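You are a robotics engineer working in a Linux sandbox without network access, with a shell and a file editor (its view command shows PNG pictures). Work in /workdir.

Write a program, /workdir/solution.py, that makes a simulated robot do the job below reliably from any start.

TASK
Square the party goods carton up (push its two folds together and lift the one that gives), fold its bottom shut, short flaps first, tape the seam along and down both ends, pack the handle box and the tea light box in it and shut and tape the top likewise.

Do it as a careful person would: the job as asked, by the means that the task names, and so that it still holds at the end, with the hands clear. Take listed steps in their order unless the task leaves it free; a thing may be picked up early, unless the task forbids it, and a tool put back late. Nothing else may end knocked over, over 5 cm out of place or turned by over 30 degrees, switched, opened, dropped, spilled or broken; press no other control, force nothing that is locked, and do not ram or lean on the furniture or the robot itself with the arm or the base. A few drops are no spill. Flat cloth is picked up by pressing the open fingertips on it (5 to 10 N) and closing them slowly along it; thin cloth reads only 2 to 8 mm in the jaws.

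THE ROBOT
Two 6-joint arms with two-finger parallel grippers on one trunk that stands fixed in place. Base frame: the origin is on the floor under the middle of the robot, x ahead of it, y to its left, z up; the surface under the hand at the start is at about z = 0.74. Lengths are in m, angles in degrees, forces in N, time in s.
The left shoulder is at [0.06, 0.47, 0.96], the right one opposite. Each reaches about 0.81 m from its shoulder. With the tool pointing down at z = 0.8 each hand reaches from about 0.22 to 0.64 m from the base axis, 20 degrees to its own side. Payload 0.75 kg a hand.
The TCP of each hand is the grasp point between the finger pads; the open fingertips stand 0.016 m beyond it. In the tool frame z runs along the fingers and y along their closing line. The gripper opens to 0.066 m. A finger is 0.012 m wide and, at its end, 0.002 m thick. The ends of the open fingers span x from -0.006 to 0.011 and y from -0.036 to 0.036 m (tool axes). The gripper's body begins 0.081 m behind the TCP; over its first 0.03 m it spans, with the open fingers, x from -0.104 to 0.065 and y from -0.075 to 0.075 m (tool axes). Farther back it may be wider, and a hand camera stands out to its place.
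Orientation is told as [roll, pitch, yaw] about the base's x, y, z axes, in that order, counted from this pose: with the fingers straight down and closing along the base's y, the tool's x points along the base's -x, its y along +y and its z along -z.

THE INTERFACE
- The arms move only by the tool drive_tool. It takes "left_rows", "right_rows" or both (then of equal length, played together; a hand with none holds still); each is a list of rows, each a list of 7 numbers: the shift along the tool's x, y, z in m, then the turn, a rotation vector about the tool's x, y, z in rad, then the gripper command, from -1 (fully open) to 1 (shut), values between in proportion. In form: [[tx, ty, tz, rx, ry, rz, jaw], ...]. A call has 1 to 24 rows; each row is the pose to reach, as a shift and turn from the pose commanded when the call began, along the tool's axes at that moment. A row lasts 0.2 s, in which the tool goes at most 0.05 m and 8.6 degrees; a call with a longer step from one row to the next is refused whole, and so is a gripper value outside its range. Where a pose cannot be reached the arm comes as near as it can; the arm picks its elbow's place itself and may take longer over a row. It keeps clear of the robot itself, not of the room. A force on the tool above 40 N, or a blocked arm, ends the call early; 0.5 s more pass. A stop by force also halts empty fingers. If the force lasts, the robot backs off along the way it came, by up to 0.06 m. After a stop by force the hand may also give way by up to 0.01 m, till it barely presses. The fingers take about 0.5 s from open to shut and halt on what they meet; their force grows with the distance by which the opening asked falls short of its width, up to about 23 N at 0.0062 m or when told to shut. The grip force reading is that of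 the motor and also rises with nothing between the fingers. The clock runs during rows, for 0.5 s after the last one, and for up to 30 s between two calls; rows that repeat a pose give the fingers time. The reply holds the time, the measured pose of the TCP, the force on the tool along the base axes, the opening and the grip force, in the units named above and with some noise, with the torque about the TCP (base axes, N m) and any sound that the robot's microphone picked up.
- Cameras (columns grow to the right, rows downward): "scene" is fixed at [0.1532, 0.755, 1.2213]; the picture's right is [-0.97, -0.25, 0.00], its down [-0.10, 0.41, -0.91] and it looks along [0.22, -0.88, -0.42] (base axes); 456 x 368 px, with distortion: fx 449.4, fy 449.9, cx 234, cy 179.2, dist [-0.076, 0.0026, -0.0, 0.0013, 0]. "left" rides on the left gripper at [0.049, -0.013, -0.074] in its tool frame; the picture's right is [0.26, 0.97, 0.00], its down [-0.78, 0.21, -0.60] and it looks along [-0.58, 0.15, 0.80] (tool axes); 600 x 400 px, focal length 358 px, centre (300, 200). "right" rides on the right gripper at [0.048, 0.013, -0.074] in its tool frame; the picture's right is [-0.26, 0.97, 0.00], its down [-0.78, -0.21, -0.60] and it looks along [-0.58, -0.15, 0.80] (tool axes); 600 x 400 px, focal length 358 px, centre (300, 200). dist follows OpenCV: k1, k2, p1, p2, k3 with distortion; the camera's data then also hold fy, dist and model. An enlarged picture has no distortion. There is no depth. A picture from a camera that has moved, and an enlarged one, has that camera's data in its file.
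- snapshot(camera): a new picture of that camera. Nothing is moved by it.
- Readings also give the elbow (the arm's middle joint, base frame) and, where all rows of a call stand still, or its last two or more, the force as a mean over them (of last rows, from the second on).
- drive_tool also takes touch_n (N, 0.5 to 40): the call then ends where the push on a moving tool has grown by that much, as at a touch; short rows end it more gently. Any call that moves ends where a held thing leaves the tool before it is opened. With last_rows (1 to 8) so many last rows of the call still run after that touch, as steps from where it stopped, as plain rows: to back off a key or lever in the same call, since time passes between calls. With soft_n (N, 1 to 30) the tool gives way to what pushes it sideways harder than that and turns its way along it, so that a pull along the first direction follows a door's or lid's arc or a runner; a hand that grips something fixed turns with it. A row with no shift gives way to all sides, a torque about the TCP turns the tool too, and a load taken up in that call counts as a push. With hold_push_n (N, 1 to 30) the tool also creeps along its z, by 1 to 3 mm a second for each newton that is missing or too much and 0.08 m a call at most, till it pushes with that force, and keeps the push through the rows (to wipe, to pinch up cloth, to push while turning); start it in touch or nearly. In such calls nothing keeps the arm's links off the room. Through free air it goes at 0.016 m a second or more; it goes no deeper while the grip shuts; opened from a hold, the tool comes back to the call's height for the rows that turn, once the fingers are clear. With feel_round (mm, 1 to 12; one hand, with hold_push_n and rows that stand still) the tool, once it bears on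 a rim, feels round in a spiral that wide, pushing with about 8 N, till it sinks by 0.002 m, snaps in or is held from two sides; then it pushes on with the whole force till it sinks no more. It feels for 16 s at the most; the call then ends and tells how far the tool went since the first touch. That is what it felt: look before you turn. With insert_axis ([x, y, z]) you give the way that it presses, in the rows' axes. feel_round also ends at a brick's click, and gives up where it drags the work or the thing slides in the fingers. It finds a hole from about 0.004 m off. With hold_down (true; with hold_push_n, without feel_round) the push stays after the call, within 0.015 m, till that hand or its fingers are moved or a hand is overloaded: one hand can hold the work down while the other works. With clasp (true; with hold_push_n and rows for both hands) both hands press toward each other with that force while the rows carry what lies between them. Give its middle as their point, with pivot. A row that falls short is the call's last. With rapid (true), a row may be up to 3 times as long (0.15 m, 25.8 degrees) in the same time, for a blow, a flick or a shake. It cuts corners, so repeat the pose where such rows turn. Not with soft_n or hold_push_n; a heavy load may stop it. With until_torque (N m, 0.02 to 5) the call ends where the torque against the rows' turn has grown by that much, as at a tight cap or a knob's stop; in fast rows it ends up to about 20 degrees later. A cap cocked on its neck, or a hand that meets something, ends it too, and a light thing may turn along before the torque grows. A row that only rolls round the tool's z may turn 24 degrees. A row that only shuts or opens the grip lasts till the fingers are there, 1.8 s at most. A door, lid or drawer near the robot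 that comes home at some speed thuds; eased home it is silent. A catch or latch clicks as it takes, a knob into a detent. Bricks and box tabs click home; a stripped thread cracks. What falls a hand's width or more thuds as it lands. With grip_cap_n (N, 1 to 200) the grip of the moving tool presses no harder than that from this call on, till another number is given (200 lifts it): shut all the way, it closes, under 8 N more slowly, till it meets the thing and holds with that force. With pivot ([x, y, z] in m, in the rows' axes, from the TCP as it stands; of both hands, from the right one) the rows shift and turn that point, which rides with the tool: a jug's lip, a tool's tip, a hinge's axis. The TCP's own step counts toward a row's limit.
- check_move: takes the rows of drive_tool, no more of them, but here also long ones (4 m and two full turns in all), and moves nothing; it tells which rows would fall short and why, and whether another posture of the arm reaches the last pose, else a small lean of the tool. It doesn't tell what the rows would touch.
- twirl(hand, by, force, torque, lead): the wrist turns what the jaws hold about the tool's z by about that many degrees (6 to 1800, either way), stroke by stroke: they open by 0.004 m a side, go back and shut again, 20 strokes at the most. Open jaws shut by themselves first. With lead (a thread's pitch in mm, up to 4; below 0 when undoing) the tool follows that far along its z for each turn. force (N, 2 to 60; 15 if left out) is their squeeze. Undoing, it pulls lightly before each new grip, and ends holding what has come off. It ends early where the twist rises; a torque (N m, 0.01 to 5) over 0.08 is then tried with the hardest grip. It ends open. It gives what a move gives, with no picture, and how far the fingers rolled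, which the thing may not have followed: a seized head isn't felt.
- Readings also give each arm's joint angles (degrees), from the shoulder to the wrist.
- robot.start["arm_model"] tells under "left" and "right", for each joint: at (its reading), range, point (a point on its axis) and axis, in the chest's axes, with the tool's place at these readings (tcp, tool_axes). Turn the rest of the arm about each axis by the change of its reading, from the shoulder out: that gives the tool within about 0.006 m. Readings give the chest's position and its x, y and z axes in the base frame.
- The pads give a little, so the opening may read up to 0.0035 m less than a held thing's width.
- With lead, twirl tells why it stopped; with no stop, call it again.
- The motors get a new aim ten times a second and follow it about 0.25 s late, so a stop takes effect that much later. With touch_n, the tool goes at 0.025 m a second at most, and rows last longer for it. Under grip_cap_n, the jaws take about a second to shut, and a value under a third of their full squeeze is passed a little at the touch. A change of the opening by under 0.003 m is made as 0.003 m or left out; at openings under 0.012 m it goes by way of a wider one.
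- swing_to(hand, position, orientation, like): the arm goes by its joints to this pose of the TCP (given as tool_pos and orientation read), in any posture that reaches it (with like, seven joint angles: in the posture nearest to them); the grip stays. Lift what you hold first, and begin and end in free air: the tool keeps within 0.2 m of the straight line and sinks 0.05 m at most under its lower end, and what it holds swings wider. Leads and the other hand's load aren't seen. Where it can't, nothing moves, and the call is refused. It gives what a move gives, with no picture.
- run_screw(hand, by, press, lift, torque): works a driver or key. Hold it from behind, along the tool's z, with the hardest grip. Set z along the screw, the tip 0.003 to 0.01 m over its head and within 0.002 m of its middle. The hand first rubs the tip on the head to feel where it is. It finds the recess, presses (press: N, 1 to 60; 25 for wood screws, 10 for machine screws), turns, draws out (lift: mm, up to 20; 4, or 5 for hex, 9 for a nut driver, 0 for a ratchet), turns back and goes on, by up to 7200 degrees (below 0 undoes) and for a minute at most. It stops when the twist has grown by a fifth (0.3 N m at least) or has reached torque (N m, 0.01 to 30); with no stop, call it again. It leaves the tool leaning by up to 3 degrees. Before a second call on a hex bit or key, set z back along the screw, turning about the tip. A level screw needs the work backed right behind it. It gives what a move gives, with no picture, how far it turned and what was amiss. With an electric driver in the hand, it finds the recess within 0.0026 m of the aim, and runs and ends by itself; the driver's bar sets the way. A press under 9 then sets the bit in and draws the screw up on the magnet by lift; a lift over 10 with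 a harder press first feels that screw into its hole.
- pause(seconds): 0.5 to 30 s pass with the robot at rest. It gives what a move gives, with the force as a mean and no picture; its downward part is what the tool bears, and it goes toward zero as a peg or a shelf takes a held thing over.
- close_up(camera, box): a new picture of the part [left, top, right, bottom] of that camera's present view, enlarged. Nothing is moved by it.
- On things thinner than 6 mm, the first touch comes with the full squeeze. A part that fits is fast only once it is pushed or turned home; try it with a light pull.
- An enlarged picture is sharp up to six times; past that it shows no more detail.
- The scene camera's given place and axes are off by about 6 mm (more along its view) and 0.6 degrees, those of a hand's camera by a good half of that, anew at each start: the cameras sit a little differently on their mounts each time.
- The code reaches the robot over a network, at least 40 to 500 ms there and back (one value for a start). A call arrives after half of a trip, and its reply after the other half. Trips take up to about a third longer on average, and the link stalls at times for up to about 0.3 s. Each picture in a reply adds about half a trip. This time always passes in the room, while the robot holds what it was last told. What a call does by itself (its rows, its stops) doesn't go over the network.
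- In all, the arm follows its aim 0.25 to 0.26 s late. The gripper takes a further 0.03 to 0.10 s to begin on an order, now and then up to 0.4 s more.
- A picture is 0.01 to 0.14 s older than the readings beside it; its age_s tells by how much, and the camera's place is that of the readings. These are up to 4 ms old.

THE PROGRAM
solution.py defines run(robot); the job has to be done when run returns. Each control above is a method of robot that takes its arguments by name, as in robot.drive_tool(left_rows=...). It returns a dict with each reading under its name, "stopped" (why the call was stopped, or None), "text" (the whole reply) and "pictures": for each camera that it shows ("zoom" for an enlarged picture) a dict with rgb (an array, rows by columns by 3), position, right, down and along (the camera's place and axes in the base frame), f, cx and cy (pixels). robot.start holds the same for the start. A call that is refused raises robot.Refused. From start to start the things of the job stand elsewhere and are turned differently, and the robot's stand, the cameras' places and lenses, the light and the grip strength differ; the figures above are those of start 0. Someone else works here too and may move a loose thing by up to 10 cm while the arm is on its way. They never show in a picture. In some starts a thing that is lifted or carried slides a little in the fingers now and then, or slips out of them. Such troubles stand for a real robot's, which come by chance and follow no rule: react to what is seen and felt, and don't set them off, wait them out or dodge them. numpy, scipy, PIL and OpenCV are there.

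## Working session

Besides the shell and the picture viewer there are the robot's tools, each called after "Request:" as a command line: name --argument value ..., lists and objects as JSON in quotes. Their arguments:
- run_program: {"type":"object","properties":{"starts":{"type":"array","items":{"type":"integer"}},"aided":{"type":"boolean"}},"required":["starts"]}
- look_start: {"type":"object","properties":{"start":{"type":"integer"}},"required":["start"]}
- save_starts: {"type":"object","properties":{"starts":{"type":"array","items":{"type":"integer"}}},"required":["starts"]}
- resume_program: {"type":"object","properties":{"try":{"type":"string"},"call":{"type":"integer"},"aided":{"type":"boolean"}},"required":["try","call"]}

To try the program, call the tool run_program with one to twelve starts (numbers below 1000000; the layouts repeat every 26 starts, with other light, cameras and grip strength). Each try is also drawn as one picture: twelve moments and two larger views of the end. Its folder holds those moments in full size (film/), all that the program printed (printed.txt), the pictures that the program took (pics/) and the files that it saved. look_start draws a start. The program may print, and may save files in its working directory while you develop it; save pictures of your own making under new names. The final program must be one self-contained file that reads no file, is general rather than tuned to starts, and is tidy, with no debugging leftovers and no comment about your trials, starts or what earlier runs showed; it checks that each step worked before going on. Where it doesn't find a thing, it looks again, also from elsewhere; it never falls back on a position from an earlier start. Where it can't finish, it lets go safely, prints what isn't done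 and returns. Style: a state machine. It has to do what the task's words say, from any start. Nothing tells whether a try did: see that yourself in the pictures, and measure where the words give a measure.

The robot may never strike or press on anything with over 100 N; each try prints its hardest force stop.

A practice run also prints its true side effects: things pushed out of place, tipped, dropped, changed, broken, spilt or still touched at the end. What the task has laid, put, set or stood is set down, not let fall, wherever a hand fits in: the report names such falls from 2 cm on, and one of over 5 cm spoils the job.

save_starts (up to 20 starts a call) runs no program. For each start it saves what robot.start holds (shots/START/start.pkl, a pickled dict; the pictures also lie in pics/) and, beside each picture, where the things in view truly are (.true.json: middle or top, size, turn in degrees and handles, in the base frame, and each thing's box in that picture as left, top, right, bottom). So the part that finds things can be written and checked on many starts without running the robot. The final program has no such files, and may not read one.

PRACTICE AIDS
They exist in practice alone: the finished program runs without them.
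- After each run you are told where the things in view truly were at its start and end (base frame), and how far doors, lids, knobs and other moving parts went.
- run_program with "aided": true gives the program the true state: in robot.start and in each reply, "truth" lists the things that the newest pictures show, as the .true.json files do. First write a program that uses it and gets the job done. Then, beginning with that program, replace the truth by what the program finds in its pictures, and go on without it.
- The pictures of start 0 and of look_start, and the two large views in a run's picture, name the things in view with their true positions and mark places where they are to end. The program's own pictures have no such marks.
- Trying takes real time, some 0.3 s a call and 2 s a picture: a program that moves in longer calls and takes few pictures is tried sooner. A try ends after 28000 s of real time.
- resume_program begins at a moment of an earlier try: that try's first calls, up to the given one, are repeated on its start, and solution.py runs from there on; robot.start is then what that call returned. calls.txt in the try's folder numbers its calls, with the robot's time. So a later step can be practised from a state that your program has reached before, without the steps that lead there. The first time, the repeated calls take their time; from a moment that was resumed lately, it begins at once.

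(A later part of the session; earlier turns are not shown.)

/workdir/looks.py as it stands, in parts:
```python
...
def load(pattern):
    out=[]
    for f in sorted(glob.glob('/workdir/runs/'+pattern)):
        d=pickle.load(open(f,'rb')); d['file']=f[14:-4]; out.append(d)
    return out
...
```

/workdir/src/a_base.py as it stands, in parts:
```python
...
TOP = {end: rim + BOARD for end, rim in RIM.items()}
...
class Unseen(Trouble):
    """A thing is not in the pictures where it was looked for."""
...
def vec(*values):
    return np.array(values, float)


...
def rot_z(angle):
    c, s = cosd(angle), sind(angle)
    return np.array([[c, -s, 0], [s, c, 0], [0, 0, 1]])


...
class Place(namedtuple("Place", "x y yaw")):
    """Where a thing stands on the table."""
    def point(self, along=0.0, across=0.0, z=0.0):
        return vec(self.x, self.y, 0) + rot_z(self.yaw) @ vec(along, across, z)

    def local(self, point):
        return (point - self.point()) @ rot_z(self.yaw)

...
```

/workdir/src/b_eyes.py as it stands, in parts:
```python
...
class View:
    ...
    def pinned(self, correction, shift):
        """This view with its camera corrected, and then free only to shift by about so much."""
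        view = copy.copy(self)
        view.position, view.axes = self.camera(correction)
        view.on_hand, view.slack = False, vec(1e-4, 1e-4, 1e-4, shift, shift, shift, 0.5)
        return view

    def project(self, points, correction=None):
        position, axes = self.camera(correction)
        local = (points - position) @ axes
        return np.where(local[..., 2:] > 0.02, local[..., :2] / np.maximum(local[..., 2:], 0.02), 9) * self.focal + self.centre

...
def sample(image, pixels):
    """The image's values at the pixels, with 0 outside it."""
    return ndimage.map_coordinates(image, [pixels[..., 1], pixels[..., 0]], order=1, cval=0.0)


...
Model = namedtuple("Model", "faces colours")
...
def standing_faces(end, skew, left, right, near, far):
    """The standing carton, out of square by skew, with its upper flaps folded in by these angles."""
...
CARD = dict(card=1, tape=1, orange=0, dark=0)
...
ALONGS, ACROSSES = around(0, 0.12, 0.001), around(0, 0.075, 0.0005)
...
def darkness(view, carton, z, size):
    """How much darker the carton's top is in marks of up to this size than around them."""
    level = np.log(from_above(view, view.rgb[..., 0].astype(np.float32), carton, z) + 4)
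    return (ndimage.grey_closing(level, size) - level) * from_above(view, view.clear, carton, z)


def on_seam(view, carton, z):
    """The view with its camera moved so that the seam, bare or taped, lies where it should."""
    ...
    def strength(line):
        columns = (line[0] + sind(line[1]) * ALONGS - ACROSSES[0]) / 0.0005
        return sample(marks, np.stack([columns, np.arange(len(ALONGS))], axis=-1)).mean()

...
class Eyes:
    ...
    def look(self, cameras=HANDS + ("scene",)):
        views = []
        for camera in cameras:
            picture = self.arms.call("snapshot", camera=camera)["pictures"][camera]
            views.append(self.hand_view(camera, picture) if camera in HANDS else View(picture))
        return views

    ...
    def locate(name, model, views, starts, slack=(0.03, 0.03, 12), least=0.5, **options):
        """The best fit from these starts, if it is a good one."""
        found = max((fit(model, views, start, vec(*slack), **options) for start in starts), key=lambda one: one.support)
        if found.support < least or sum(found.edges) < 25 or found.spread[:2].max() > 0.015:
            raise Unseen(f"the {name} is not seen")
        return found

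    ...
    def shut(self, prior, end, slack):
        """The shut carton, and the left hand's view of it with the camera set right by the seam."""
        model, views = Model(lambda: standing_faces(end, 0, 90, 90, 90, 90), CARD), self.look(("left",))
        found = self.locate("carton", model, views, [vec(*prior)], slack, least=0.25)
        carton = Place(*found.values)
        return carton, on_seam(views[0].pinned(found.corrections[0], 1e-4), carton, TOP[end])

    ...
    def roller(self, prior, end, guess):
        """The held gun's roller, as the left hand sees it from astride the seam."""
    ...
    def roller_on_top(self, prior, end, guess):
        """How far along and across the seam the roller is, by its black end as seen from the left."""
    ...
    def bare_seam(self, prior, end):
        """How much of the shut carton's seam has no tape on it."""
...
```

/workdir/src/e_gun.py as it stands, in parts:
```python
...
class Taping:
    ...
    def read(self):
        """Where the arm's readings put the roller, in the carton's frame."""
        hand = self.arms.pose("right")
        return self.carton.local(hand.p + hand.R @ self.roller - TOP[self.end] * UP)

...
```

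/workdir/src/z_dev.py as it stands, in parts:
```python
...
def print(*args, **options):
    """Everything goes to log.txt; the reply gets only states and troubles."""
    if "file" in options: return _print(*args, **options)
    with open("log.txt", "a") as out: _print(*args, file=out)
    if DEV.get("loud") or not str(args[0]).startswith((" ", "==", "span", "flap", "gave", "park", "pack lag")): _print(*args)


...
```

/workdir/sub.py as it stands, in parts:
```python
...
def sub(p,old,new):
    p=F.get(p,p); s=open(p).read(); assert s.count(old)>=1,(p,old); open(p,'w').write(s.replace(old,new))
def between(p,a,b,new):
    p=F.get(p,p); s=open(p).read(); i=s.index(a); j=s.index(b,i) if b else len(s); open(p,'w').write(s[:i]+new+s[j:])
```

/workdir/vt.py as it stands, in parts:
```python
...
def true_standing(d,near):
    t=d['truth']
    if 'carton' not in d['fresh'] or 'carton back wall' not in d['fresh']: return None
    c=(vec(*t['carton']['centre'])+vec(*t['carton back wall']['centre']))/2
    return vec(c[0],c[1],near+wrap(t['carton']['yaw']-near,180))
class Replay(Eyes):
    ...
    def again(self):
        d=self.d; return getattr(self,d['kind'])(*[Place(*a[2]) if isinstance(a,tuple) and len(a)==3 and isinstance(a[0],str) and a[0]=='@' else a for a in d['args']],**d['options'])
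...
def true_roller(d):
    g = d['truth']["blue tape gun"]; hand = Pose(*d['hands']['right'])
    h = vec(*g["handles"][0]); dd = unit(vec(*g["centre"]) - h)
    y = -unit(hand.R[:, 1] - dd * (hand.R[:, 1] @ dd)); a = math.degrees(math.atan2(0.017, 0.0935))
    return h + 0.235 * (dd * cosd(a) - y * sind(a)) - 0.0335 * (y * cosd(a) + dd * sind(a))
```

```bash
cd /workdir && sed -n '235,539p' src/b_eyes.py; cat /tmp/q.py; cat vt.py
```

```text
def find_outline(view, evidence, faces, edges, correction, reach):
    """Follows the model's outline and looks across it, reach pixels each way, for where the colours end.

    Returns the points on the outline, their outward normals, how far out the colours end, and whether
    that was seen sharply. Where the thing is hidden, only a bound is known, and the offset is what breaks it.
    """
    index, shares, edge = edges
    points = spots(faces, index, shares)
    pixels = view.project(points, correction)
    tangents = view.project(points + 0.01 * faces[index, 1 + edge], correction) - pixels
    normals = tangents[:, ::-1] * (1, -1) / (np.linalg.norm(tangents, axis=1, keepdims=True) + 1e-9)
    side = (view.covers(faces, pixels - 1.5 * normals, correction).astype(int)
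            - view.covers(faces, pixels + 1.5 * normals, correction))
    keep = np.flatnonzero((side != 0) & np.all((pixels > 2) & (pixels < vec(*evidence.shape[::-1]) - 3), axis=1))
    normals = normals[keep] * side[keep, None]
    steps = np.linspace(-reach, reach, 41)
    profiles = sample(evidence, pixels[keep, None] + (steps[:, None] + correction[6]) * normals[:, None])
    sums = (np.cumsum(profiles, axis=1) - profiles / 2) * (steps[1] - steps[0])
    near_best = sums >= sums.max(axis=1, keepdims=True) - 0.35
    inner, outer = steps[near_best.argmax(axis=1)], steps[40 - near_best[:, ::-1].argmax(axis=1)]
    sharp = (outer - inner < 3.5) & (inner > -reach) & (outer < reach)
    return keep, normals, np.where(sharp, (inner + outer) / 2, np.clip(0, inner, outer)), sharp


def fit(model, views, start, slack, reaches=(24, 24, 16, 12, 8, 8, 6, 6, 6)):
    """Moves the model, and the cameras within their slack, till its outline lies on that in the views."""
    maps = [view.evidence(model.colours) for view in views]
    faces = placed(model, start)
    edges = edge_spots(faces, np.ptp(faces[:, 0], axis=0).max() / 35)
    count = len(start)
    slacks = np.concatenate([slack] + [view.slack for view in views])
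    expected = np.concatenate([start, np.zeros(7 * len(views))])
    state = np.concatenate([start] + [aim(view, faces, image) for view, image in zip(views, maps)])
    for reach in reaches:
        faces = placed(model, state[:count])
        nudged = [placed(model, state[:count] + 0.01 * nudge) for nudge in np.diag(slack)]
        normal, pull, agreeing, telling = np.eye(len(state)), (expected - state) / slacks, [], []
        for number, (view, image) in enumerate(zip(views, maps)):
            own = slice(count + 7 * number, count + 7 * number + 7)
            scale = max(1, 0.3 / np.linalg.norm(faces[:, 0].mean(axis=0) - view.position))
            keep, normals, offsets, sharp = find_outline(view, image, faces, edges, state[own], reach * scale)
            normals, offsets = normals / scale, offsets / scale
            index, shares = edges[0][keep], edges[1][keep]
            points = spots(faces, index, shares)
            tried = ([view.project(spots(other, index, shares), state[own]) for other in nudged]
                     + [view.project(points, state[own] + 0.01 * nudge) for nudge in np.diag(view.slack)])
            slopes = ((np.array(tried) - view.project(points, state[own])) * normals).sum(axis=2).T / 0.01
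            slopes[:, -1] = view.slack[-1]
            rows = np.zeros((len(keep), len(state)))
            rows[:, :count], rows[:, own] = slopes[:, :count], slopes[:, count:]
            used = sharp | (offsets != 0)
            weights = used * np.clip(1 - (offsets / (0.8 * reach)) ** 2, 0, 1) ** 2 * 12 / reach / (10 + used.sum() / 15)
            normal += rows.T @ (weights[:, None] * rows)
            pull += rows.T @ (weights * offsets)
            agreeing.append(np.sum(sharp & (np.abs(offsets) < 2.5)))
            telling.append(np.sum(sharp | (np.abs(offsets) >= 2.5)))
        state = state + slacks * np.linalg.solve(normal, pull)
    spread = slack * np.sqrt(np.diag(np.linalg.inv(normal))[:count])
    return Fit(state[:count], spread, sum(agreeing) / (sum(telling) + 5), agreeing, state[count:].reshape(-1, 7))


def around(value, span, step):
    return value + step * np.arange(-round(span / step), round(span / step) + 1)


ALONGS, ACROSSES = around(0, 0.12, 0.001), around(0, 0.075, 0.0005)
CELL_AREA = 0.001 * 0.0005


def from_above(view, image, carton, z):
    """The part of the image that shows the carton's top, in rows along the seam and columns across it."""
    grid = np.stack(np.meshgrid(ALONGS, ACROSSES, [z], indexing="ij"), axis=-1)[:, :, 0]
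    return sample(image, view.project(carton.point() + grid @ rot_z(carton.yaw).T))


def darkness(view, carton, z, size):
    """How much darker the carton's top is in marks of up to this size than around them."""
    level = np.log(from_above(view, view.rgb[..., 0].astype(np.float32), carton, z) + 4)
    return (ndimage.grey_closing(level, size) - level) * from_above(view, view.clear, carton, z)


def on_seam(view, carton, z):
    """The view with its camera moved so that the seam, bare or taped, lies where it should."""
    tape = from_above(view, view.shares["tape"], carton, z)
    band = 3 * ndimage.uniform_filter1d(tape, 96, axis=1) - 2 * ndimage.uniform_filter1d(tape, 144, axis=1)
    marks = np.minimum(darkness(view, carton, z, (1, 15)), 0.5) + 0.2 * band

    def strength(line):
        columns = (line[0] + sind(line[1]) * ALONGS - ACROSSES[0]) / 0.0005
        return sample(marks, np.stack([columns, np.arange(len(ALONGS))], axis=-1)).mean()

    shift, turn = max(itertools.product(around(0, 0.02, 0.0005), around(0, 6, 0.3)), key=strength)
    print("      seam %.0f %.1f %.2f" % (shift * 1e3, turn, strength((shift, turn))))
    if strength((shift, turn)) < 0.07:
        raise Unseen("the seam is not seen")
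    seen, view = Place(*carton.point(0, shift)[:2], carton.yaw + turn), copy.copy(view)
    view.position, view.axes = carton.point(*seen.local(view.position)), rot_z(-turn) @ view.axes
    return view


def sunk_edge(views, found, end, flap):
    """How sharply all the views show a short flap's free edge at or below the rim, against the carton's dark inside."""
    levels = [np.log(view.rgb.astype(np.float32) + 8).transpose(2, 0, 1) for view in views]

    def steps(angle):
        faces = standing_faces(end, found.values[3], angle, angle, 0, 0)
        hinge, length, width = moved(faces, vec(*found.values[:2], 0), rot_z(found.values[2]))[4 * flap - 7]
        for view, channels, correction in zip(views, levels, found.corrections):
            pixels = view.project(hinge + width + np.linspace(0.2, 0.8, 12)[:, None] * length, correction)
            across = 3 * unit((pixels[-1] - pixels[0])[::-1] * (1, -1))
            yield np.linalg.norm([np.median(sample(level, pixels + across) - sample(level, pixels - across))
                                  for level in channels])

    return max(min(steps(angle)) for angle in range(81, 121, 2))


Standing = namedtuple("Standing", "place skew short_flaps long_flaps")

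# How far the short and the long flaps are folded in at the stages of shutting one end.
UPRIGHT, BROKEN, CREASED, AJAR, SPRUNG, CLOSED = (0, 0), (32, 0), (95, 0), (92, 25), (90, 50), (90, 90)


class Eyes:
    """Finds the things in fresh pictures."""

    def __init__(self, arms):
        self.arms = arms
        self.mounts = {hand: [] for hand in HANDS}
        self.astride = None

    def look(self, cameras=HANDS + ("scene",)):
        views = []
        for camera in cameras:
            picture = self.arms.call("snapshot", camera=camera)["pictures"][camera]
            views.append(self.hand_view(camera, picture) if camera in HANDS else View(picture))
        return views

    def hand_view(self, hand, picture):
        """The open fingers in the first pictures show how far the camera sits off its given place."""
        pose, mounts = self.arms.pose(hand), self.mounts[hand]
        view = View(picture, pose.p)
        if len(mounts) < 5 and self.arms.width(hand) > 0.065:
            fingers = Model(lambda: moved(finger_faces(0.03), pose.p, pose.R), dict(dark=1))
            found = fit(fingers, [view.pinned(None, 0.004)], np.zeros(3), vec(1e-6, 1e-6, 1e-4))
            if found.support > 0.5:
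                mounts.append(found.corrections[0, 3:6] @ pose.R)
        if mounts:
            view.position = view.position + pose.R @ np.median(mounts, axis=0)
        for corner, one, other in moved(finger_faces(0.05), pose.p, pose.R):
            outline = view.project(corner + np.array([0 * one, one, one + other, other])).astype(np.int32)
            cv2.fillConvexPoly(view.clear, outline, 0)
        view.clear = cv2.erode(view.clear, np.ones((17, 17)))
        return view

    @staticmethod
    def locate(name, model, views, starts, slack=(0.03, 0.03, 12), least=0.5, **options):
        """The best fit from these starts, if it is a good one."""
        found = max((fit(model, views, start, vec(*slack), **options) for start in starts), key=lambda one: one.support)
        if found.support < least or sum(found.edges) < 25 or found.spread[:2].max() > 0.015:
            raise Unseen(f"the {name} is not seen")
        return found

    def gun(self):
        views = self.look(("right", "scene"))
        start = search(GUN_MODEL, views, around(0.5, 0.26, 0.015), around(-0.6, 0.26, 0.015), around(12, 60, 10))
        return Place(*self.locate("tape gun", GUN_MODEL, views, [start]).values)

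    def gun_below(self, prior):
        views = self.look(("right",))
        start = search(GUN_MODEL, views, around(prior.x, 0.03, 0.006), around(prior.y, 0.03, 0.006), [prior.yaw])
        return Place(*self.locate("tape gun", GUN_MODEL, views, [start, vec(*prior)]).values)

    def boxes(self, names, cameras=HANDS + ("scene",)):
        views, places = self.look(cameras), {}
        for name in names:
            model = box_model(name)
            start = search(model, views, around(0.46, 0.28, 0.015), around(0.16, 0.32, 0.015), range(-90, 90, 15))
            places[name] = Place(*self.locate(name, model, views, [start]).values)
        return places

    def box_below(self, name, prior):
        model, views = box_model(name), self.look(("left",))
        start = search(model, views, around(prior.x, 0.04, 0.005), around(prior.y, 0.04, 0.005), around(prior.yaw, 12, 6))
        return Place(*self.locate(name, model, views, [start, vec(*prior)]).values)

    def packed(self, name, carton):
        """Whether the left hand, from above, sees the box's colour in the carton."""
        (view,), (length, width, height) = self.look(("left",)), BOX_SIZES[name]
        patches = cv2.morphologyEx(np.float32(view.shares[BOX_COLOURS[name]] > 0.6), cv2.MORPH_OPEN, np.ones((5, 5)))
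        area = from_above(view, patches, carton, TABLE + 2 * BOARD + height).sum() * CELL_AREA
        print("      colour area", round(area / (length * width), 2))
        return area > 0.2 * length * width

    def fit_lying(self, views, flat):
        model = Model(tube_faces, CARD)
        start = search(model, views, around(0.42, 0.2, 0.02), around(-0.12, 0.26, 0.02), around(90, 42, 7),
                       [(2,)] if flat else [(2,), (30,), (55,), (76,)])
        return self.locate("carton", model, views, [start], (0.03, 0.03, 12, 0.5 if flat else 15))

    def fit_standing(self, views, prior, end, stages):
        model = Model(lambda *own: standing_faces(end, *own), CARD)
        starts = [search(model, views, around(prior.x, 0.14, 0.014), around(prior.y, 0.14, 0.014),
                         around(prior.yaw, 40, 8), [(0, short, short, long, long)]) for short, long in stages]
        return self.locate("carton", model, views, starts, (0.03, 0.03, 12, 6, 25, 25, 10, 10))

    def lying(self, flat):
        """The carton on its side: the middle of the wall that it lies on, and how far it is open."""
        values = self.fit_lying(self.look(), flat).values
        return Place(*values[:3]), values[3]

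    def standing(self, prior, end, stages, cameras=HANDS + ("scene",)):
        """The standing carton, which is at one of the stages, with how far it is out of square and its flaps' angles."""
        values = self.fit_standing(self.look(cameras), prior, end, stages).values
        return Standing(Place(*values[:3]), values[3], values[4:6], values[6:])

    def short_flaps(self, prior, end):
        """The standing carton, and whether both its short flaps stay down."""
        views = self.look()
        found = self.fit_standing(views, prior, end, (BROKEN, CREASED))
        print("      sunk", [round(sunk_edge(views[:2], found, end, flap), 2) for flap in (0, 1)])
        return Place(*found.values[:3]), all(sunk_edge(views[:2], found, end, flap) > 0.3 for flap in (0, 1))

    def stands(self, prior):
        """Whether the opened carton looks more like standing on its end than like lying on its side."""
        views, supports = self.look(), {}
        with contextlib.suppress(Unseen):
            found = self.fit_standing(views, prior, "bottom", [UPRIGHT])
            supports[True] = found.support - 0.005 * np.abs(found.values[4:]).max()
        with contextlib.suppress(Unseen):
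            supports[False] = self.fit_lying(views, False).support
        if not supports:
            raise Unseen("the carton is not seen")
        return max(supports, key=supports.get)

    def shut(self, prior, end, slack):
        """The shut carton, and the left hand's view of it with the camera set right by the seam."""
        model, views = Model(lambda: standing_faces(end, 0, 90, 90, 90, 90), CARD), self.look(("left",))
        found = self.locate("carton", model, views, [vec(*prior)], slack, least=0.25)
        carton = Place(*found.values)
        return carton, on_seam(views[0].pinned(found.corrections[0], 1e-4), carton, TOP[end])

    def seam_closed(self, prior, end):
        """Whether the left hand, astride the seam, sees the long flaps cover the dark gap between the short ones."""
        try:
            carton, view = self.shut(prior, end, (1e-4, 1e-4, 0.1))
        except Unseen:
            return False
        gap = ndimage.binary_opening(darkness(view, carton, TOP[end], (81, 161)) > 0.7, np.ones((9, 17)))
        return gap[np.ix_(np.abs(ALONGS) < 0.06, np.abs(ACROSSES) < 0.06)].sum() * CELL_AREA < 0.0006

    def roller(self, prior, end, guess):
        """The held gun's roller, as the left hand sees it from astride the seam."""
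        carton, view = self.shut(prior, end, (1e-4, 1e-4, 0.1))
        self.astride = view.position, view.axes
        hand = self.arms.pose("right")
        lid = cuboid((-HALF_LENGTH - 0.004, -HALF_WIDTH, TABLE), (HALF_LENGTH, HALF_WIDTH, TOP[end]))[-1:]
        view = view.without(moved(lid, carton.point(), rot_z(carton.yaw)))

        def held(swing, slide, nod):
            axes = hand.R @ rot_y(swing - 90) @ rot_z(nod) @ rot_x(180)
            return hand.p[2] * UP - axes @ (GUN_GRIP - vec(slide, 0, 0)), axes

        model = Model(lambda *own: moved(tape_faces(), *held(*own)), dict(tape=1, orange=1, card=-0.5, dark=0))
        swing = math.degrees(math.atan2(guess[0], guess[2]))
        start = search(model, [view], around(hand.p[0], 0.004, 0.004), around(hand.p[1], 0.004, 0.004), [0],
                       itertools.product(around(swing, 30, 2), around(0.005, 0.036, 0.009), [0]))
        values = self.locate("roller", model, [view], [vec(*hand.p[:2], *start[2:])], (0.004, 0.004, 1e-4, 10, 0.015, 3),
                             reaches=(16, 12, 12, 8, 8, 6, 6)).values
        origin, axes = held(*values[3:])
        return vec(*values[:2], 0) + origin + axes @ GUN_ROLLER

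    def roller_ahead(self, carton, end, along):
        """How far across the seam the roller is, by the tape over it, which glare may pale to card's colour."""
        (view,) = self.look(("left",))
        view.position, view.axes = self.astride
        grid = np.stack(np.meshgrid([along], ACROSSES, TOP[end] + around(0.024, 0.014, 0.002)), axis=-1)[:, 0]
        tape = sample(view.shares["tape"] + view.shares["orange"] + 0.5 * view.shares["card"],
                      view.project(carton.point() + grid @ rot_z(carton.yaw).T)).mean(axis=1)
        band = 3 * ndimage.uniform_filter1d(tape, 96) - 2 * ndimage.uniform_filter1d(tape, 144)
        print("      band %.2f" % band.max())
        if band.max() < 0.6:
            raise Unseen("the roller is not seen")
        return vec(along, ACROSSES[band > band.max() - 0.05].mean())

    def roller_on_top(self, prior, end, guess):
        """How far along and across the seam the roller is, by its black end as seen from the left."""
        carton, view = self.shut(prior, end, (0.012, 0.012, 2))
        dark = darkness(view, carton, TOP[end], (25, 50)) > 0.8
        window = (np.abs(ALONGS - guess) < 0.04) & (np.abs(ALONGS) < 0.1)
        rows, columns = np.nonzero(dark & window[:, None] & (np.abs(ACROSSES) > 0.003) & (ACROSSES > -0.066))
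        if len(rows) < 40:
            raise Unseen("the roller is not seen")
        last = np.argsort(columns)[:20]
        return vec(ALONGS[rows[last]].mean(), ACROSSES[columns[last]].mean() + ROLLER_END)

    def bare_seam(self, prior, end):
        """How much of the shut carton's seam has no tape on it."""
        carton, view = self.shut(prior, end, (0.012, 0.012, 2))
        seam = np.ix_(np.abs(ALONGS) < 0.112, np.abs(ACROSSES) < 0.018)
        tape, clear = (from_above(view, image, carton, TOP[end])[seam].mean(axis=1)
                       for image in (view.shares["tape"] + view.shares["orange"], view.clear))
        covered = tape > 0.4
        return 0.001 * np.sum(~covered & (clear > 0.9))
exec(open('/workdir/vt.py').read())
import io,contextlib as cl
ims=[]
for p in sys.argv[1:]:
    run,call=p.split('@'); d=load('%s/look_%03d_*'%(run,int(call)))[0]
    r=Replay(d); a=d['args']; prior=Place(*a[0][2]); end=a[1]
    try: r.shut(prior,end,(1e-4,1e-4,0.1))
    except Unseen: pass
    m,V,s,f=r.last[0]; print(p,r.info(0), np.degrees(f.corrections[0,:3]), f.corrections[0,3:6]*1e3)
    v=V[0]; im=overlay(v,m,f.values,f.corrections[0],crop=False)
    faces=placed(m,f.values)
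    for c,col in ((None,(0,255,0)),):
        for fc in faces:
            pts=fc[0]+np.array([0*fc[1],fc[1],fc[1]+fc[2],fc[2],0*fc[1]])
            pp=np.concatenate([np.linspace(a,b,30) for a,b in zip(pts,pts[1:])])
            for q in v.project(pp,c)*3:
                if abs(q).max()<3000: cv2.circle(im,tuple(int(x) for x in q),2,col,-1)
    ims.append((im,p)); ims.append((classes(v),p))
sheet(ims,2,w=780)
import sys,time; sys.path.insert(0,'/workdir')
from looks import *
exec(open('/workdir/src/a_base.py').read()+open('/workdir/src/b_eyes.py').read())
np.set_printoptions(precision=3,suppress=True,linewidth=200)
def views_of(d,cams=('left','right','scene')):
    return [View(d['pictures'][c], vec(*d['hands'][c][0]) if c!='scene' else None) for c in cams if c in d['pictures']]
PAL=dict(mat=(0,160,0),card=(200,160,110),tape=(255,200,0),orange=(255,80,0),purple=(170,0,255),blue=(0,90,255),light=(255,255,255),dark=(40,40,40))
def classes(v): return sum(s[...,None]*np.array(PAL[k]) for k,s in v.shares.items())
def overlay(v,model,values,corr,crop=True):
    faces=placed(model,values); edges=edge_spots(faces,np.ptp(faces[:, 0], axis=0).max()/60)
    keep,n,off,sharp=find_outline(v,v.evidence(model.colours),faces,edges,corr,6)
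    px=v.project(spots(faces,edges[0][keep],edges[1][keep]),corr)
    im=cv2.resize(np.clip((v.rgb/255)**0.7*255,0,255).astype(np.uint8),None,fx=3,fy=3,interpolation=cv2.INTER_CUBIC)
    for p,o,s in zip(px,off,sharp):
        cv2.circle(im,tuple(int(x) for x in p*3+1.5),2,(0,255,255) if s and abs(o)<2.5 else (255,0,0) if abs(o)>=2.5 else (255,255,255),-1)
    if crop and len(px):
        c=(px.min(0)+px.max(0))/2*3; h=max(np.ptp(px,axis=0).max()*3*0.6,90)
        im=cv2.getRectSubPix(im,(int(2*h),int(1.6*h)),tuple(float(x) for x in c))
    return im
def true_standing(d,near):
    t=d['truth']
    if 'carton' not in d['fresh'] or 'carton back wall' not in d['fresh']: return None
    c=(vec(*t['carton']['centre'])+vec(*t['carton back wall']['centre']))/2
    return vec(c[0],c[1],near+wrap(t['carton']['yaw']-near,180))
class Replay(Eyes):
    def __init__(self,d):
        class A:
            def pose(s,h): return Pose(*d['hands'][h])
            def width(s,h): return d['hands'][h][2]
            def call(s,tool,camera): return dict(pictures=d['pictures'])
        Eyes.__init__(self,A()); self.d=d; self.last=[]
        if 'mounts' in d: self.mounts=copy.deepcopy(d['mounts'])
        self.astride=d.get('astride')
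    def look(self,cameras=('left','right','scene')): self.V=Eyes.look(self,[c for c in cameras if c in self.d['pictures']]); return self.V
    def locate(self,name,model,views,starts,slack=(0.03,0.03,12),least=0,**k):
        F=[fit(model,views,s,vec(*slack),**k) for s in starts]; i=int(np.argmax([f.support for f in F])); self.all=F
        self.last.append((model,views,starts[i],F[i])); return F[i]
    def again(self):
        d=self.d; return getattr(self,d['kind'])(*[Place(*a[2]) if isinstance(a,tuple) and len(a)==3 and isinstance(a[0],str) and a[0]=='@' else a for a in d['args']],**d['options'])
    def info(self,i=-1):
        m,V,s,f=self.last[i]
        return 'sup %.2f %s spr %s rot %s sw %s ds %s'%(f.support,[int(x) for x in f.edges],(f.spread[:3]*(1e3,1e3,1)).round(1),np.degrees(np.linalg.norm(f.corrections[:,:3],axis=1)).round(1),f.corrections[:,6].round(1),((f.values-s)[:3]*(1e3,1e3,1)).round(0))
    def pics(self,i=-1):
        m,V,s,f=self.last[i]; return [(overlay(v,m,f.values,c),self.d['file']) for v,c in zip(V,f.corrections)]
def err(p,t,period=360): return '%5.1f %5.1f %5.1f'%((p[0]-t[0])*1e3,(p[1]-t[1])*1e3,wrap(p[2]-t[2],period))
def true_gun(d):
    if 'blue tape gun' not in d['truth']: return (0,0,0)
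    g=d['truth']['blue tape gun']; return (*Place(*g["handles"][0][:2], g["yaw"]).point(0.13, 0.0265)[:2], g["yaw"])
def true_of(d,n,add=0): t=d['truth'][n]; return (*t['centre'][:2],t['yaw']+add)
def true_roller(d):
    g = d['truth']["blue tape gun"]; hand = Pose(*d['hands']['right'])
    h = vec(*g["handles"][0]); dd = unit(vec(*g["centre"]) - h)
    y = -unit(hand.R[:, 1] - dd * (hand.R[:, 1] @ dd)); a = math.degrees(math.atan2(0.017, 0.0935))
    return h + 0.235 * (dd * cosd(a) - y * sind(a)) - 0.0335 * (y * cosd(a) + dd * sind(a))
```

```bash
cd /workdir && grep -n "seam_closed\|roller " runs/132_start27/log.txt | cut -c1-160; python3 /tmp/q.py $(ls runs/132_start27/look_*seam_closed* | head -2 | sed 's/runs.//; s/.look_/@/; s/_seam.*//')
```

```text
56:   [220] seam_closed False sup 0.21
66:   [243] seam_closed False sup 0.18
77:   [266] seam_closed True sup 0.57
83:   [288] roller UNSEEN sup 0.20
85:   [290] roller (344 -127 167.5)err(-7 -3 0.5) at (-178 -4 961) hand (91 23 233) err (-27 0 -9) sup 0.67 0.76
87:   [292] roller (344 -127 167.5)err(-7 -3 0.5) at (-162 -2 978) hand (87 24 231) err (-24 -1 -6) sup 0.71 0.75
184:   !! ('the roller does not get along the seam',) [('tape_far_end', 1973), ('over_far_edge', 1645), ('roll_till', 1682)]
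185:tape_far_end: the roller does not get along the seam
199:   [448] seam_closed False sup 0.21
209:   [471] seam_closed False sup 0.21
219:   [494] seam_closed False sup 0.25
      seam -20 -0.9 0.39
132_start27@220 sup 0.21 [18] spr [0.1 0.1 0.1] rot [8.7] sw [-0.] ds [-0.  0.  0.] [-7.895 -1.962 -2.984] [ 0.947 -1.327  0.341]
      seam -20 0.6 0.18
132_start27@243 sup 0.18 [16] spr [0.1 0.1 0.1] rot [7.6] sw [0.] ds [-0.  0. -0.] [-7.466 -1.372 -0.804] [ 0.355 -2.273  1.58 ]
```

View /workdir/view/a.png

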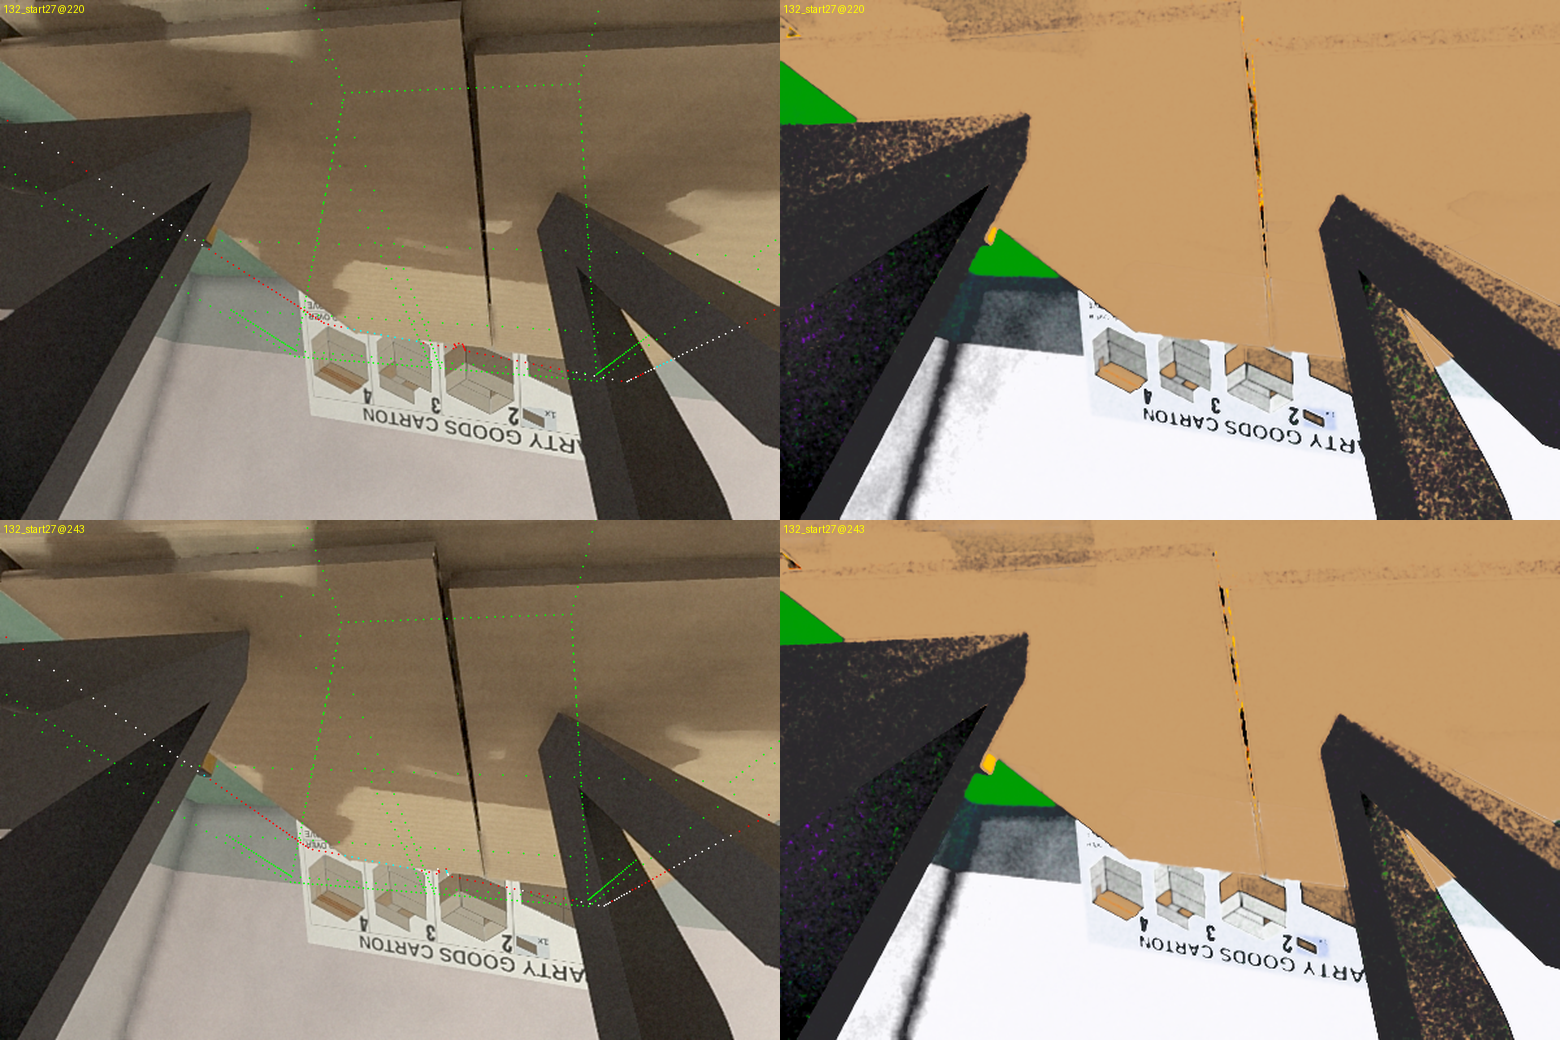

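```bash
cd /workdir && cp -r src /tmp/src_ctx19 && cat sub.py && python3 - <<'E'
from sub import *
sub('b','''    def project(self, points, correction=None):''','''    def carried(self, seen, carton):
        """This view with its camera moved so that the carton, seen at one place, comes to lie at its own."""
        view = copy.copy(self)
        view.position, view.axes = carton.point(*seen.local(self.position)), rot_z(carton.yaw - seen.yaw) @ self.axes
        return view

    def project(self, points, correction=None):''')
sub('b','''    seen, view = Place(*carton.point(0, shift)[:2], carton.yaw + turn), copy.copy(view)
    view.position, view.axes = carton.point(*seen.local(view.position)), rot_z(-turn) @ view.axes
    return view
''','''    return view.carried(Place(*carton.point(0, shift)[:2], carton.yaw + turn), carton)
''')
between('b','    def shut(self, prior, end, slack):','        gap = ndimage','''    def shut(self, carton, end, slack=(0.012, 0.012, 2)):
        """The left hand's view of the shut carton, with the camera set right by its outline and its seam."""
        model, views = Model(lambda: standing_faces(end, 0, 90, 90, 90, 90), CARD), self.look(("left",))
        starts = [vec(*carton.point(0, across)[:2], carton.yaw) for across in (0, -0.018, 0.018)]
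        found = self.locate("carton", model, views, starts, slack, least=0.25)
        view = views[0].pinned(found.corrections[0], 1e-4).carried(Place(*found.values), carton)
        return on_seam(view, carton, TOP[end])

    def seam_closed(self, carton, end):
        """Whether the left hand, astride the seam, sees the long flaps cover the dark gap between the short ones."""
        try:
            view = self.shut(carton, end, ASTRIDE_SLACK)
        except Unseen:
            return False
''')
sub('b','''    def roller(self, prior, end, guess):''','''    def roller(self, carton, end, guess):''')
sub('b','''        carton, view = self.shut(prior, end, (1e-4, 1e-4, 0.1))
        self.astride''','''        view = self.shut(carton, end, ASTRIDE_SLACK)
        self.astride''')
sub('b','''    def roller_on_top(self, prior, end, guess):''','''    def roller_on_top(self, carton, end, guess):''')
sub('b','''        carton, view = self.shut(prior, end, (0.012, 0.012, 2))
        dark = darkness(view, carton, TOP[end], (25, 50)) > 0.8''','''        dark = darkness(self.shut(carton, end), carton, TOP[end], (25, 50)) > 0.8''')
sub('b','''    def bare_seam(self, prior, end):''','''    def bare_seam(self, carton, end):''')
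sub('b','''        carton, view = self.shut(prior, end, (0.012, 0.012, 2))
        seam =''','''        view = self.shut(carton, end)
        seam =''')
sub('b','''

class Eyes:''','''ASTRIDE_SLACK = (0.002, 0.008, 1)


class Eyes:''')
E
sed -n '/def shut(/,/def roller(/p' src/b_eyes.py; cat looks.py | head -30; ls runs/1[0-3]*/look_*_roller.pkl | wc -l; ls runs/1[0-3]*/look_*_seam_closed.pkl | wc -l
```

```text
import os; os.chdir('/workdir')
F=dict(a='src/a_base.py',b='src/b_eyes.py',c='src/c_hands.py',d='src/d_boxes.py',e='src/e_gun.py',f='src/f_job.py',z='src/z_dev.py')
def sub(p,old,new):
    p=F.get(p,p); s=open(p).read(); assert s.count(old)>=1,(p,old); open(p,'w').write(s.replace(old,new))
def between(p,a,b,new):
    p=F.get(p,p); s=open(p).read(); i=s.index(a); j=s.index(b,i) if b else len(s); open(p,'w').write(s[:i]+new+s[j:])
    def shut(self, carton, end, slack=(0.012, 0.012, 2)):
        """The left hand's view of the shut carton, with the camera set right by its outline and its seam."""
        model, views = Model(lambda: standing_faces(end, 0, 90, 90, 90, 90), CARD), self.look(("left",))
        starts = [vec(*carton.point(0, across)[:2], carton.yaw) for across in (0, -0.018, 0.018)]
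        found = self.locate("carton", model, views, starts, slack, least=0.25)
        view = views[0].pinned(found.corrections[0], 1e-4).carried(Place(*found.values), carton)
        return on_seam(view, carton, TOP[end])

    def seam_closed(self, carton, end):
        """Whether the left hand, astride the seam, sees the long flaps cover the dark gap between the short ones."""
        try:
            view = self.shut(carton, end, ASTRIDE_SLACK)
        except Unseen:
            return False
        gap = ndimage.binary_opening(darkness(view, carton, TOP[end], (81, 161)) > 0.7, np.ones((9, 17)))
        return gap[np.ix_(np.abs(ALONGS) < 0.06, np.abs(ACROSSES) < 0.06)].sum() * CELL_AREA < 0.0006

    def roller(self, carton, end, guess):
import glob,pickle,sys,numpy as np
from PIL import Image, ImageDraw
def load(pattern):
    out=[]
    for f in sorted(glob.glob('/workdir/runs/'+pattern)):
        d=pickle.load(open(f,'rb')); d['file']=f[14:-4]; out.append(d)
    return out
def sheet(ims,cols,name='a',w=500):
    ims=[(Image.fromarray(np.ascontiguousarray(i).astype(np.uint8)).convert('RGB'),t) for i,t in ims]
    ims=[(i.resize((w,int(i.height*w/i.width)),Image.LANCZOS),t) for i,t in ims]
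    h=max(i.height for i,_ in ims)
    W=Image.new('RGB',(w*cols,h*((len(ims)+cols-1)//cols)))
    for k,(i,t) in enumerate(ims):
        ImageDraw.Draw(i).text((3,3),t,fill=(255,255,0)); W.paste(i,((k%cols)*w,(k//cols)*h))
    W.save('/workdir/view/%s.png'%name)
151
24
```

```bash
cd /workdir && cat > /tmp/ev.py <<'E'
exec(open('/workdir/vt.py').read())
import io,contextlib as cl
D=load('1[12][0-9]*/look_*_roller.pkl')[-50:]+load('13*/look_*_roller.pkl')
D=[d for d in D if 'blue tape gun' in d['truth'] and 'left' in d['pictures'] and true_standing(d,167) is not None and 'blue tape gun' in d['fresh']]
print(len(D))
for sl in eval(sys.argv[1]):
    ASTRIDE_SLACK=sl; E=[];S=[];T=[]; t0=time.time()
    for d in D:
        r=Replay(d); c=Place(*d['args'][0][2]); buf=io.StringIO()
        try:
            with cl.redirect_stdout(buf): p=r.again()
        except Unseen: E.append([99]*3); S.append(0); T.append([0,0]); continue
        tc=Place(*true_standing(d,c.yaw)); E.append((c.local(p)-tc.local(true_roller(d)))*1e3); S.append(r.last[0][3].support); T.append([float(x) for x in buf.getvalue().split()[1:3]])
    E=np.array(E);S=np.array(S);T=np.array(T)
    print(sl,'t %.1f'%((time.time()-t0)/len(D)),'sup',np.percentile(S,(0,10,50)).round(2),'med',np.median(E,0).round(1),'mad',np.median(abs(E-np.median(E,0)),0).round(1),'p90',np.percentile(abs(E-np.median(E,0)),90,axis=0).round(1),'seam',np.percentile(abs(T),90,axis=0))
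    if len(sys.argv)>2:
        for d,e,s,t in zip(D,E,S,T): print(d['file'],e.round(),round(s,2),t)
E
python3 /tmp/ev.py "[(1e-4,1e-4,0.1),(0.002,0.008,1),(0.008,0.012,2)]"
```

```text
38
(0.0001, 0.0001, 0.1) t 0.5 sup [0.   0.   0.59] med [-9.4  7.4  7.2] mad [14.7 12.1 18.3] p90 [108.4  91.6  91.8] seam [8.3  2.19]
(0.002, 0.008, 1) t 0.5 sup [0.   0.   0.59] med [-10.4   5.1   3.5] mad [13.5  8.4  9.8] p90 [109.4  93.9  95.5] seam [10.6   3.09]
(0.008, 0.012, 2) t 0.5 sup [0.  0.  0.6] med [-12.1   2.7   3.1] mad [5.9 6.1 8. ] p90 [111.1  96.3  95.9] seam [15.2   5.49]
```

```bash
cd /workdir && python3 /tmp/ev.py "[(0.004,0.008,1)]" v
```

```text
38
(0.004, 0.008, 1) t 0.5 sup [0.   0.   0.58] med [-10.9   6.4   4.4] mad [14.   9.7 14.5] p90 [109.9  92.6  94.6] seam [10.6   2.79]
118_start22/look_408_roller [99. 99. 99.] 0.0 [0. 0.]
118_start22/look_411_roller [99. 99. 99.] 0.0 [0. 0.]
118_start22/look_414_roller [99. 99. 99.] 0.0 [0. 0.]
118_start22/look_417_roller [99. 99. 99.] 0.0 [0. 0.]
118_start22/look_422_roller [99. 99. 99.] 0.0 [0. 0.]
118_start22/look_425_roller [99. 99. 99.] 0.0 [0. 0.]
118_start22/look_428_roller [99. 99. 99.] 0.0 [0. 0.]
118_start22/look_431_roller [99. 99. 99.] 0.0 [0. 0.]
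118_start22/look_434_roller [99. 99. 99.] 0.0 [0. 0.]
118_start22/look_437_roller [99. 99. 99.] 0.0 [0. 0.]
118_start22/look_442_roller [99. 99. 99.] 0.0 [0. 0.]
118_start22/look_445_roller [99. 99. 99.] 0.0 [0. 0.]
118_start22/look_448_roller [-18. -38.   5.] 0.52 [20. -6.]
118_start22/look_451_roller [99. 99. 99.] 0.0 [0. 0.]
118_start22/look_454_roller [99. 99. 99.] 0.0 [0. 0.]
118_start22/look_457_roller [99. 99. 99.] 0.0 [0. 0.]
118_start7/look_187_roller [-13.   5.   0.] 0.78 [2.  3.3]
118_start7/look_190_roller [-14.   2.  -0.] 0.66 [-2.   2.1]
118_start7/look_369_roller [-21.  10.  -2.] 0.69 [1. 0.]
118_start7/look_674_roller [-7.  6.  1.] 0.6 [1. 0.]
118_start7/look_677_roller [-23.   7.  -5.] 0.58 [-1.  -1.5]
120_start7/look_187_roller [-14.   7.   0.] 0.8 [2.  1.2]
120_start7/look_189_roller [-15.   2.  -1.] 0.75 [0.  1.5]
132_start27/look_288_roller [-18.  -0.  -4.] 0.7 [2.  1.8]
132_start27/look_290_roller [-26.  -1.  -8.] 0.7 [-8.  -1.2]
132_start27/look_292_roller [-15.   2.  -2.] 0.71 [2.  1.8]
132_start39/look_565_roller [-11.  -6.   4.] 0.59 [4.  2.1]
132_start39/look_567_roller [-5. -6. -0.] 0.65 [8.  2.1]
132_start39/look_569_roller [-20.  -1.  14.] 0.58 [10.   1.5]
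132_start39/look_571_roller [-12.  -4.   3.] 0.68 [8. 3.]
132_start39/look_573_roller [-20.  -3.  14.] 0.57 [-6.  -2.7]
132_start39/look_575_roller [-29.  -2.  27.] 0.7 [12.   2.1]
132_start39/look_639_roller [-19.  -2.  -1.] 0.7 [12.   2.4]
132_start47/look_371_roller [-10.  -0.  -2.] 0.6 [-1.   0.6]
132_start47/look_373_roller [-9.  2. -3.] 0.68 [2.  1.5]
132_start47/look_495_roller [-29.   3. -15.] 0.57 [-14.    5.4]
132_start47/look_497_roller [-15.   7. -12.] 0.67 [-7.   1.8]
132_start47/look_499_roller [-29.   1. -15.] 0.68 [-5.  0.]
```

```bash
cd /workdir && sed -i "s/^print(len(D))/D=[d for d in D if 'start22' not in d['file']]/" /tmp/ev.py && python3 /tmp/ev.py "[(1e-4,1e-4,0.1),(1e-4,0.008,0.1),(0.002,0.006,0.5),(0.004,0.008,1),(0.008,0.012,2)]"; cat > /tmp/ev2.py <<'E'
exec(open('/workdir/vt.py').read())
import io,contextlib as cl
D=load('1*/look_*_seam_closed.pkl')
for d in D:
    out=[]
    for sl in eval(sys.argv[1]):
        ASTRIDE_SLACK=sl; r=Replay(d); buf=io.StringIO()
        with cl.redirect_stdout(buf): p=r.again()
        out.append('%s %.2f %s'%(p,r.last[0][3].support,buf.getvalue().strip()[5:]))
    e=d['args'][1]; print(d['file'][:22],[d['truth'].get('carton %s %s flap'%(k,e),{}).get('now') for k in ('front','back')],' | '.join(out))
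E
python3 /tmp/ev2.py "[(1e-4,0.008,0.1),(0.008,0.012,2)]"
```

```text
(0.0001, 0.0001, 0.1) t 0.5 sup [0.56 0.59 0.67] med [-15.4   2.2  -1.3] mad [5.2 3.9 2.6] p90 [11.3  7.8 13.2] seam [9.9 2.4]
(0.0001, 0.008, 0.1) t 0.5 sup [0.52 0.61 0.66] med [-16.3   1.6  -0.6] mad [5.5 3.5 3.2] p90 [11.6  7.6 15.1] seam [8.9  2.37]
(0.002, 0.006, 0.5) t 0.5 sup [0.52 0.62 0.67] med [-16.2   1.7  -0.9] mad [5.3 3.7 3. ] p90 [12.5  7.4 15.2] seam [10.9   3.54]
(0.004, 0.008, 1) t 0.6 sup [0.57 0.58 0.68] med [-14.8   1.3  -1.2] mad [4.7 3.  2.6] p90 [13.9  7.2 15. ] seam [11.8   2.97]
(0.008, 0.012, 2) t 0.6 sup [0.56 0.59 0.68] med [-13.7   1.3  -0.9] mad [4.  2.7 2.6] p90 [11.2  7.2 10.8] seam [11.9   3.84]
127_start33/look_187_s [53.3, 90.3] False 0.49 4 -2.1 0.12 | False 0.51 2 -2.7 0.12
132_start26/look_1009_ [90.1, 90.4] True 0.52 2 -4.2 0.08 | False 0.49 -5 -5.7 0.07
132_start26/look_1107_ [90.1, 90.4] True 0.51 1 -6.0 0.08 | True 0.52 2 -4.8 0.07
132_start26/look_206_s [89.4, 90.3] True 0.65 1 -1.2 0.49 | True 0.67 -0 -1.2 0.49
132_start26/look_668_s [89.6, 90.3] True 0.49 -8 -6.0 0.27 | True 0.49 -7 -5.7 0.44
132_start26/look_870_s [89.8, 90.4] False 0.49 -7 -1.2 0.07 | False 0.49 -11 -2.1 0.06
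132_start26/look_984_s [90.0, 90.4] False 0.45 -10 -0.9 0.07 | False 0.49 -6 -0.3 0.06
132_start27/look_220_s [90.3, 90.3] True 0.64 4 0.9 0.44 | True 0.67 7 2.1 0.44
132_start27/look_243_s [89.9, 90.3] True 0.68 2 0.6 0.46 | True 0.68 2 1.2 0.47
132_start27/look_266_s [89.8, 90.3] True 0.62 -1 0.0 0.44 | True 0.59 -0 0.3 0.45
132_start27/look_448_s [90.3, 90.3] True 0.65 -0 0.6 0.41 | True 0.67 2 2.1 0.41
132_start27/look_471_s [90.3, 90.3] True 0.62 1 0.9 0.38 | True 0.62 3 1.2 0.39
132_start27/look_494_s [90.3, 90.3] True 0.44 -2 -1.5 0.37 | True 0.40 -1 -2.4 0.36
132_start29/look_211_s [90.7, 87.2] False 0.74 -0 -1.5 0.05 | False 0.75 0 -1.2 0.04
132_start29/look_247_s [90.8, 89.3] True 0.79 -4 -0.6 0.19 | True 0.80 -2 -0.3 0.18
132_start39/look_192_s [90.4, 85.7] True 0.67 -5 -2.4 0.10 | True 0.63 -5 -2.1 0.10
132_start39/look_546_s [90.3, 85.4] True 0.61 8 3.0 0.20 | True 0.65 9 3.6 0.18
132_start39/look_614_s [90.3, 85.6] True 0.60 8 0.0 0.11 | True 0.62 13 3.0 0.11
132_start47/look_278_s [81.5, 90.7] False 0.68 19 0.6 0.26 | False 0.67 18 0.0 0.26
132_start47/look_314_s [90.7, 86.4] False 0.75 2 0.6 0.05 | False 0.68 0 1.8 0.05
132_start47/look_349_s [90.7, 87.7] True 0.78 -1 0.3 0.08 | True 0.77 -3 -0.6 0.08
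132_start47/look_472_s [90.4, 90.2] True 0.78 -8 1.5 0.09 | True 0.62 -12 3.9 0.08
132_start48/look_205_s [90.1, 90.3] True 0.59 1 -1.2 0.50 | True 0.63 0 -2.4 0.48
132_start48/look_609_s [90.3, 90.4] True 0.44 16 -2.4 0.46 | True 0.48 -10 -3.9 0.42
```

```bash
cd /workdir && python3 - <<'E'
from sub import *
sub('b','ASTRIDE_SLACK = (0.002, 0.008, 1)\n','')
sub('b',', ASTRIDE_SLACK)',')')
sub('b','def shut(self, carton, end, slack=(0.012, 0.012, 2)):','def shut(self, carton, end):')
sub('b','views, starts, slack, least=0.25)','views, starts, (0.009, 0.012, 2), least=0.25)')
sub('b','''    """The view with its camera moved so that the seam, bare or taped, lies where it should."""''','''    """The view with its camera moved so that the seam, bare or taped, lies where it should, as far as it shows."""''')
sub('b','''        return sample(marks, np.stack([columns, np.arange(len(ALONGS))], axis=-1)).mean()
''','''        unlikely = (line[0] / 0.015) ** 2 + (line[1] / 5) ** 2
        return sample(marks, np.stack([columns, np.arange(len(ALONGS))], axis=-1)).mean() - 0.03 * unlikely
''')
sub('b','''    if strength((shift, turn)) < 0.07:
        raise Unseen("the seam is not seen")
''','')
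E
sed -n '/^UPRIGHT, BROKEN/,/^class Eyes/p' src/b_eyes.py; python3 /tmp/ev.py "[0]"; python3 /tmp/ev2.py "[0]"
```

```text
UPRIGHT, BROKEN, CREASED, AJAR, SPRUNG, CLOSED = (0, 0), (32, 0), (95, 0), (92, 25), (90, 50), (90, 90)


class Eyes:
0 t 0.6 sup [0.57 0.6  0.65] med [-14.   -0.1  -1.2] mad [3.9 2.9 3.1] p90 [10.4  6.8 11.1] seam [11.    3.54]
127_start33/look_187_s [53.3, 90.3] False 0.49 2 -2.1 0.11
132_start26/look_1009_ [90.1, 90.4] True 0.49 -7 -0.9 0.06
132_start26/look_1107_ [90.1, 90.4] True 0.52 -6 -1.5 0.06
132_start26/look_206_s [89.4, 90.3] True 0.66 1 -1.2 0.49
132_start26/look_668_s [89.6, 90.3] True 0.48 -11 -6.0 0.20
132_start26/look_870_s [89.8, 90.4] True 0.49 -7 -0.9 0.05
132_start26/look_984_s [90.0, 90.4] True 0.47 -8 -1.5 0.05
132_start27/look_220_s [90.3, 90.3] True 0.68 2 1.2 0.43
132_start27/look_243_s [89.9, 90.3] True 0.69 5 1.2 0.47
132_start27/look_266_s [89.8, 90.3] True 0.66 -1 0.0 0.45
132_start27/look_448_s [90.3, 90.3] True 0.63 3 1.5 0.41
132_start27/look_471_s [90.3, 90.3] True 0.64 2 1.2 0.38
132_start27/look_494_s [90.3, 90.3] True 0.34 -6 -2.7 0.35
132_start29/look_211_s [90.7, 87.2] True 0.79 -1 -1.2 0.04
132_start29/look_247_s [90.8, 89.3] True 0.80 -2 -0.3 0.18
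132_start39/look_192_s [90.4, 85.7] True 0.66 -6 -2.7 0.09
132_start39/look_546_s [90.3, 85.4] True 0.65 10 3.6 0.17
132_start39/look_614_s [90.3, 85.6] True 0.67 10 1.2 0.09
132_start47/look_278_s [81.5, 90.7] False 0.67 18 0.0 0.22
132_start47/look_314_s [90.7, 86.4] True 0.72 1 0.6 0.04
132_start47/look_349_s [90.7, 87.7] True 0.75 -2 -0.6 0.08
132_start47/look_472_s [90.4, 90.2] True 0.67 -8 -0.3 0.05
132_start48/look_205_s [90.1, 90.3] True 0.64 0 -2.4 0.47
132_start48/look_609_s [90.3, 90.4] True 0.52 -7 -3.3 0.40
```

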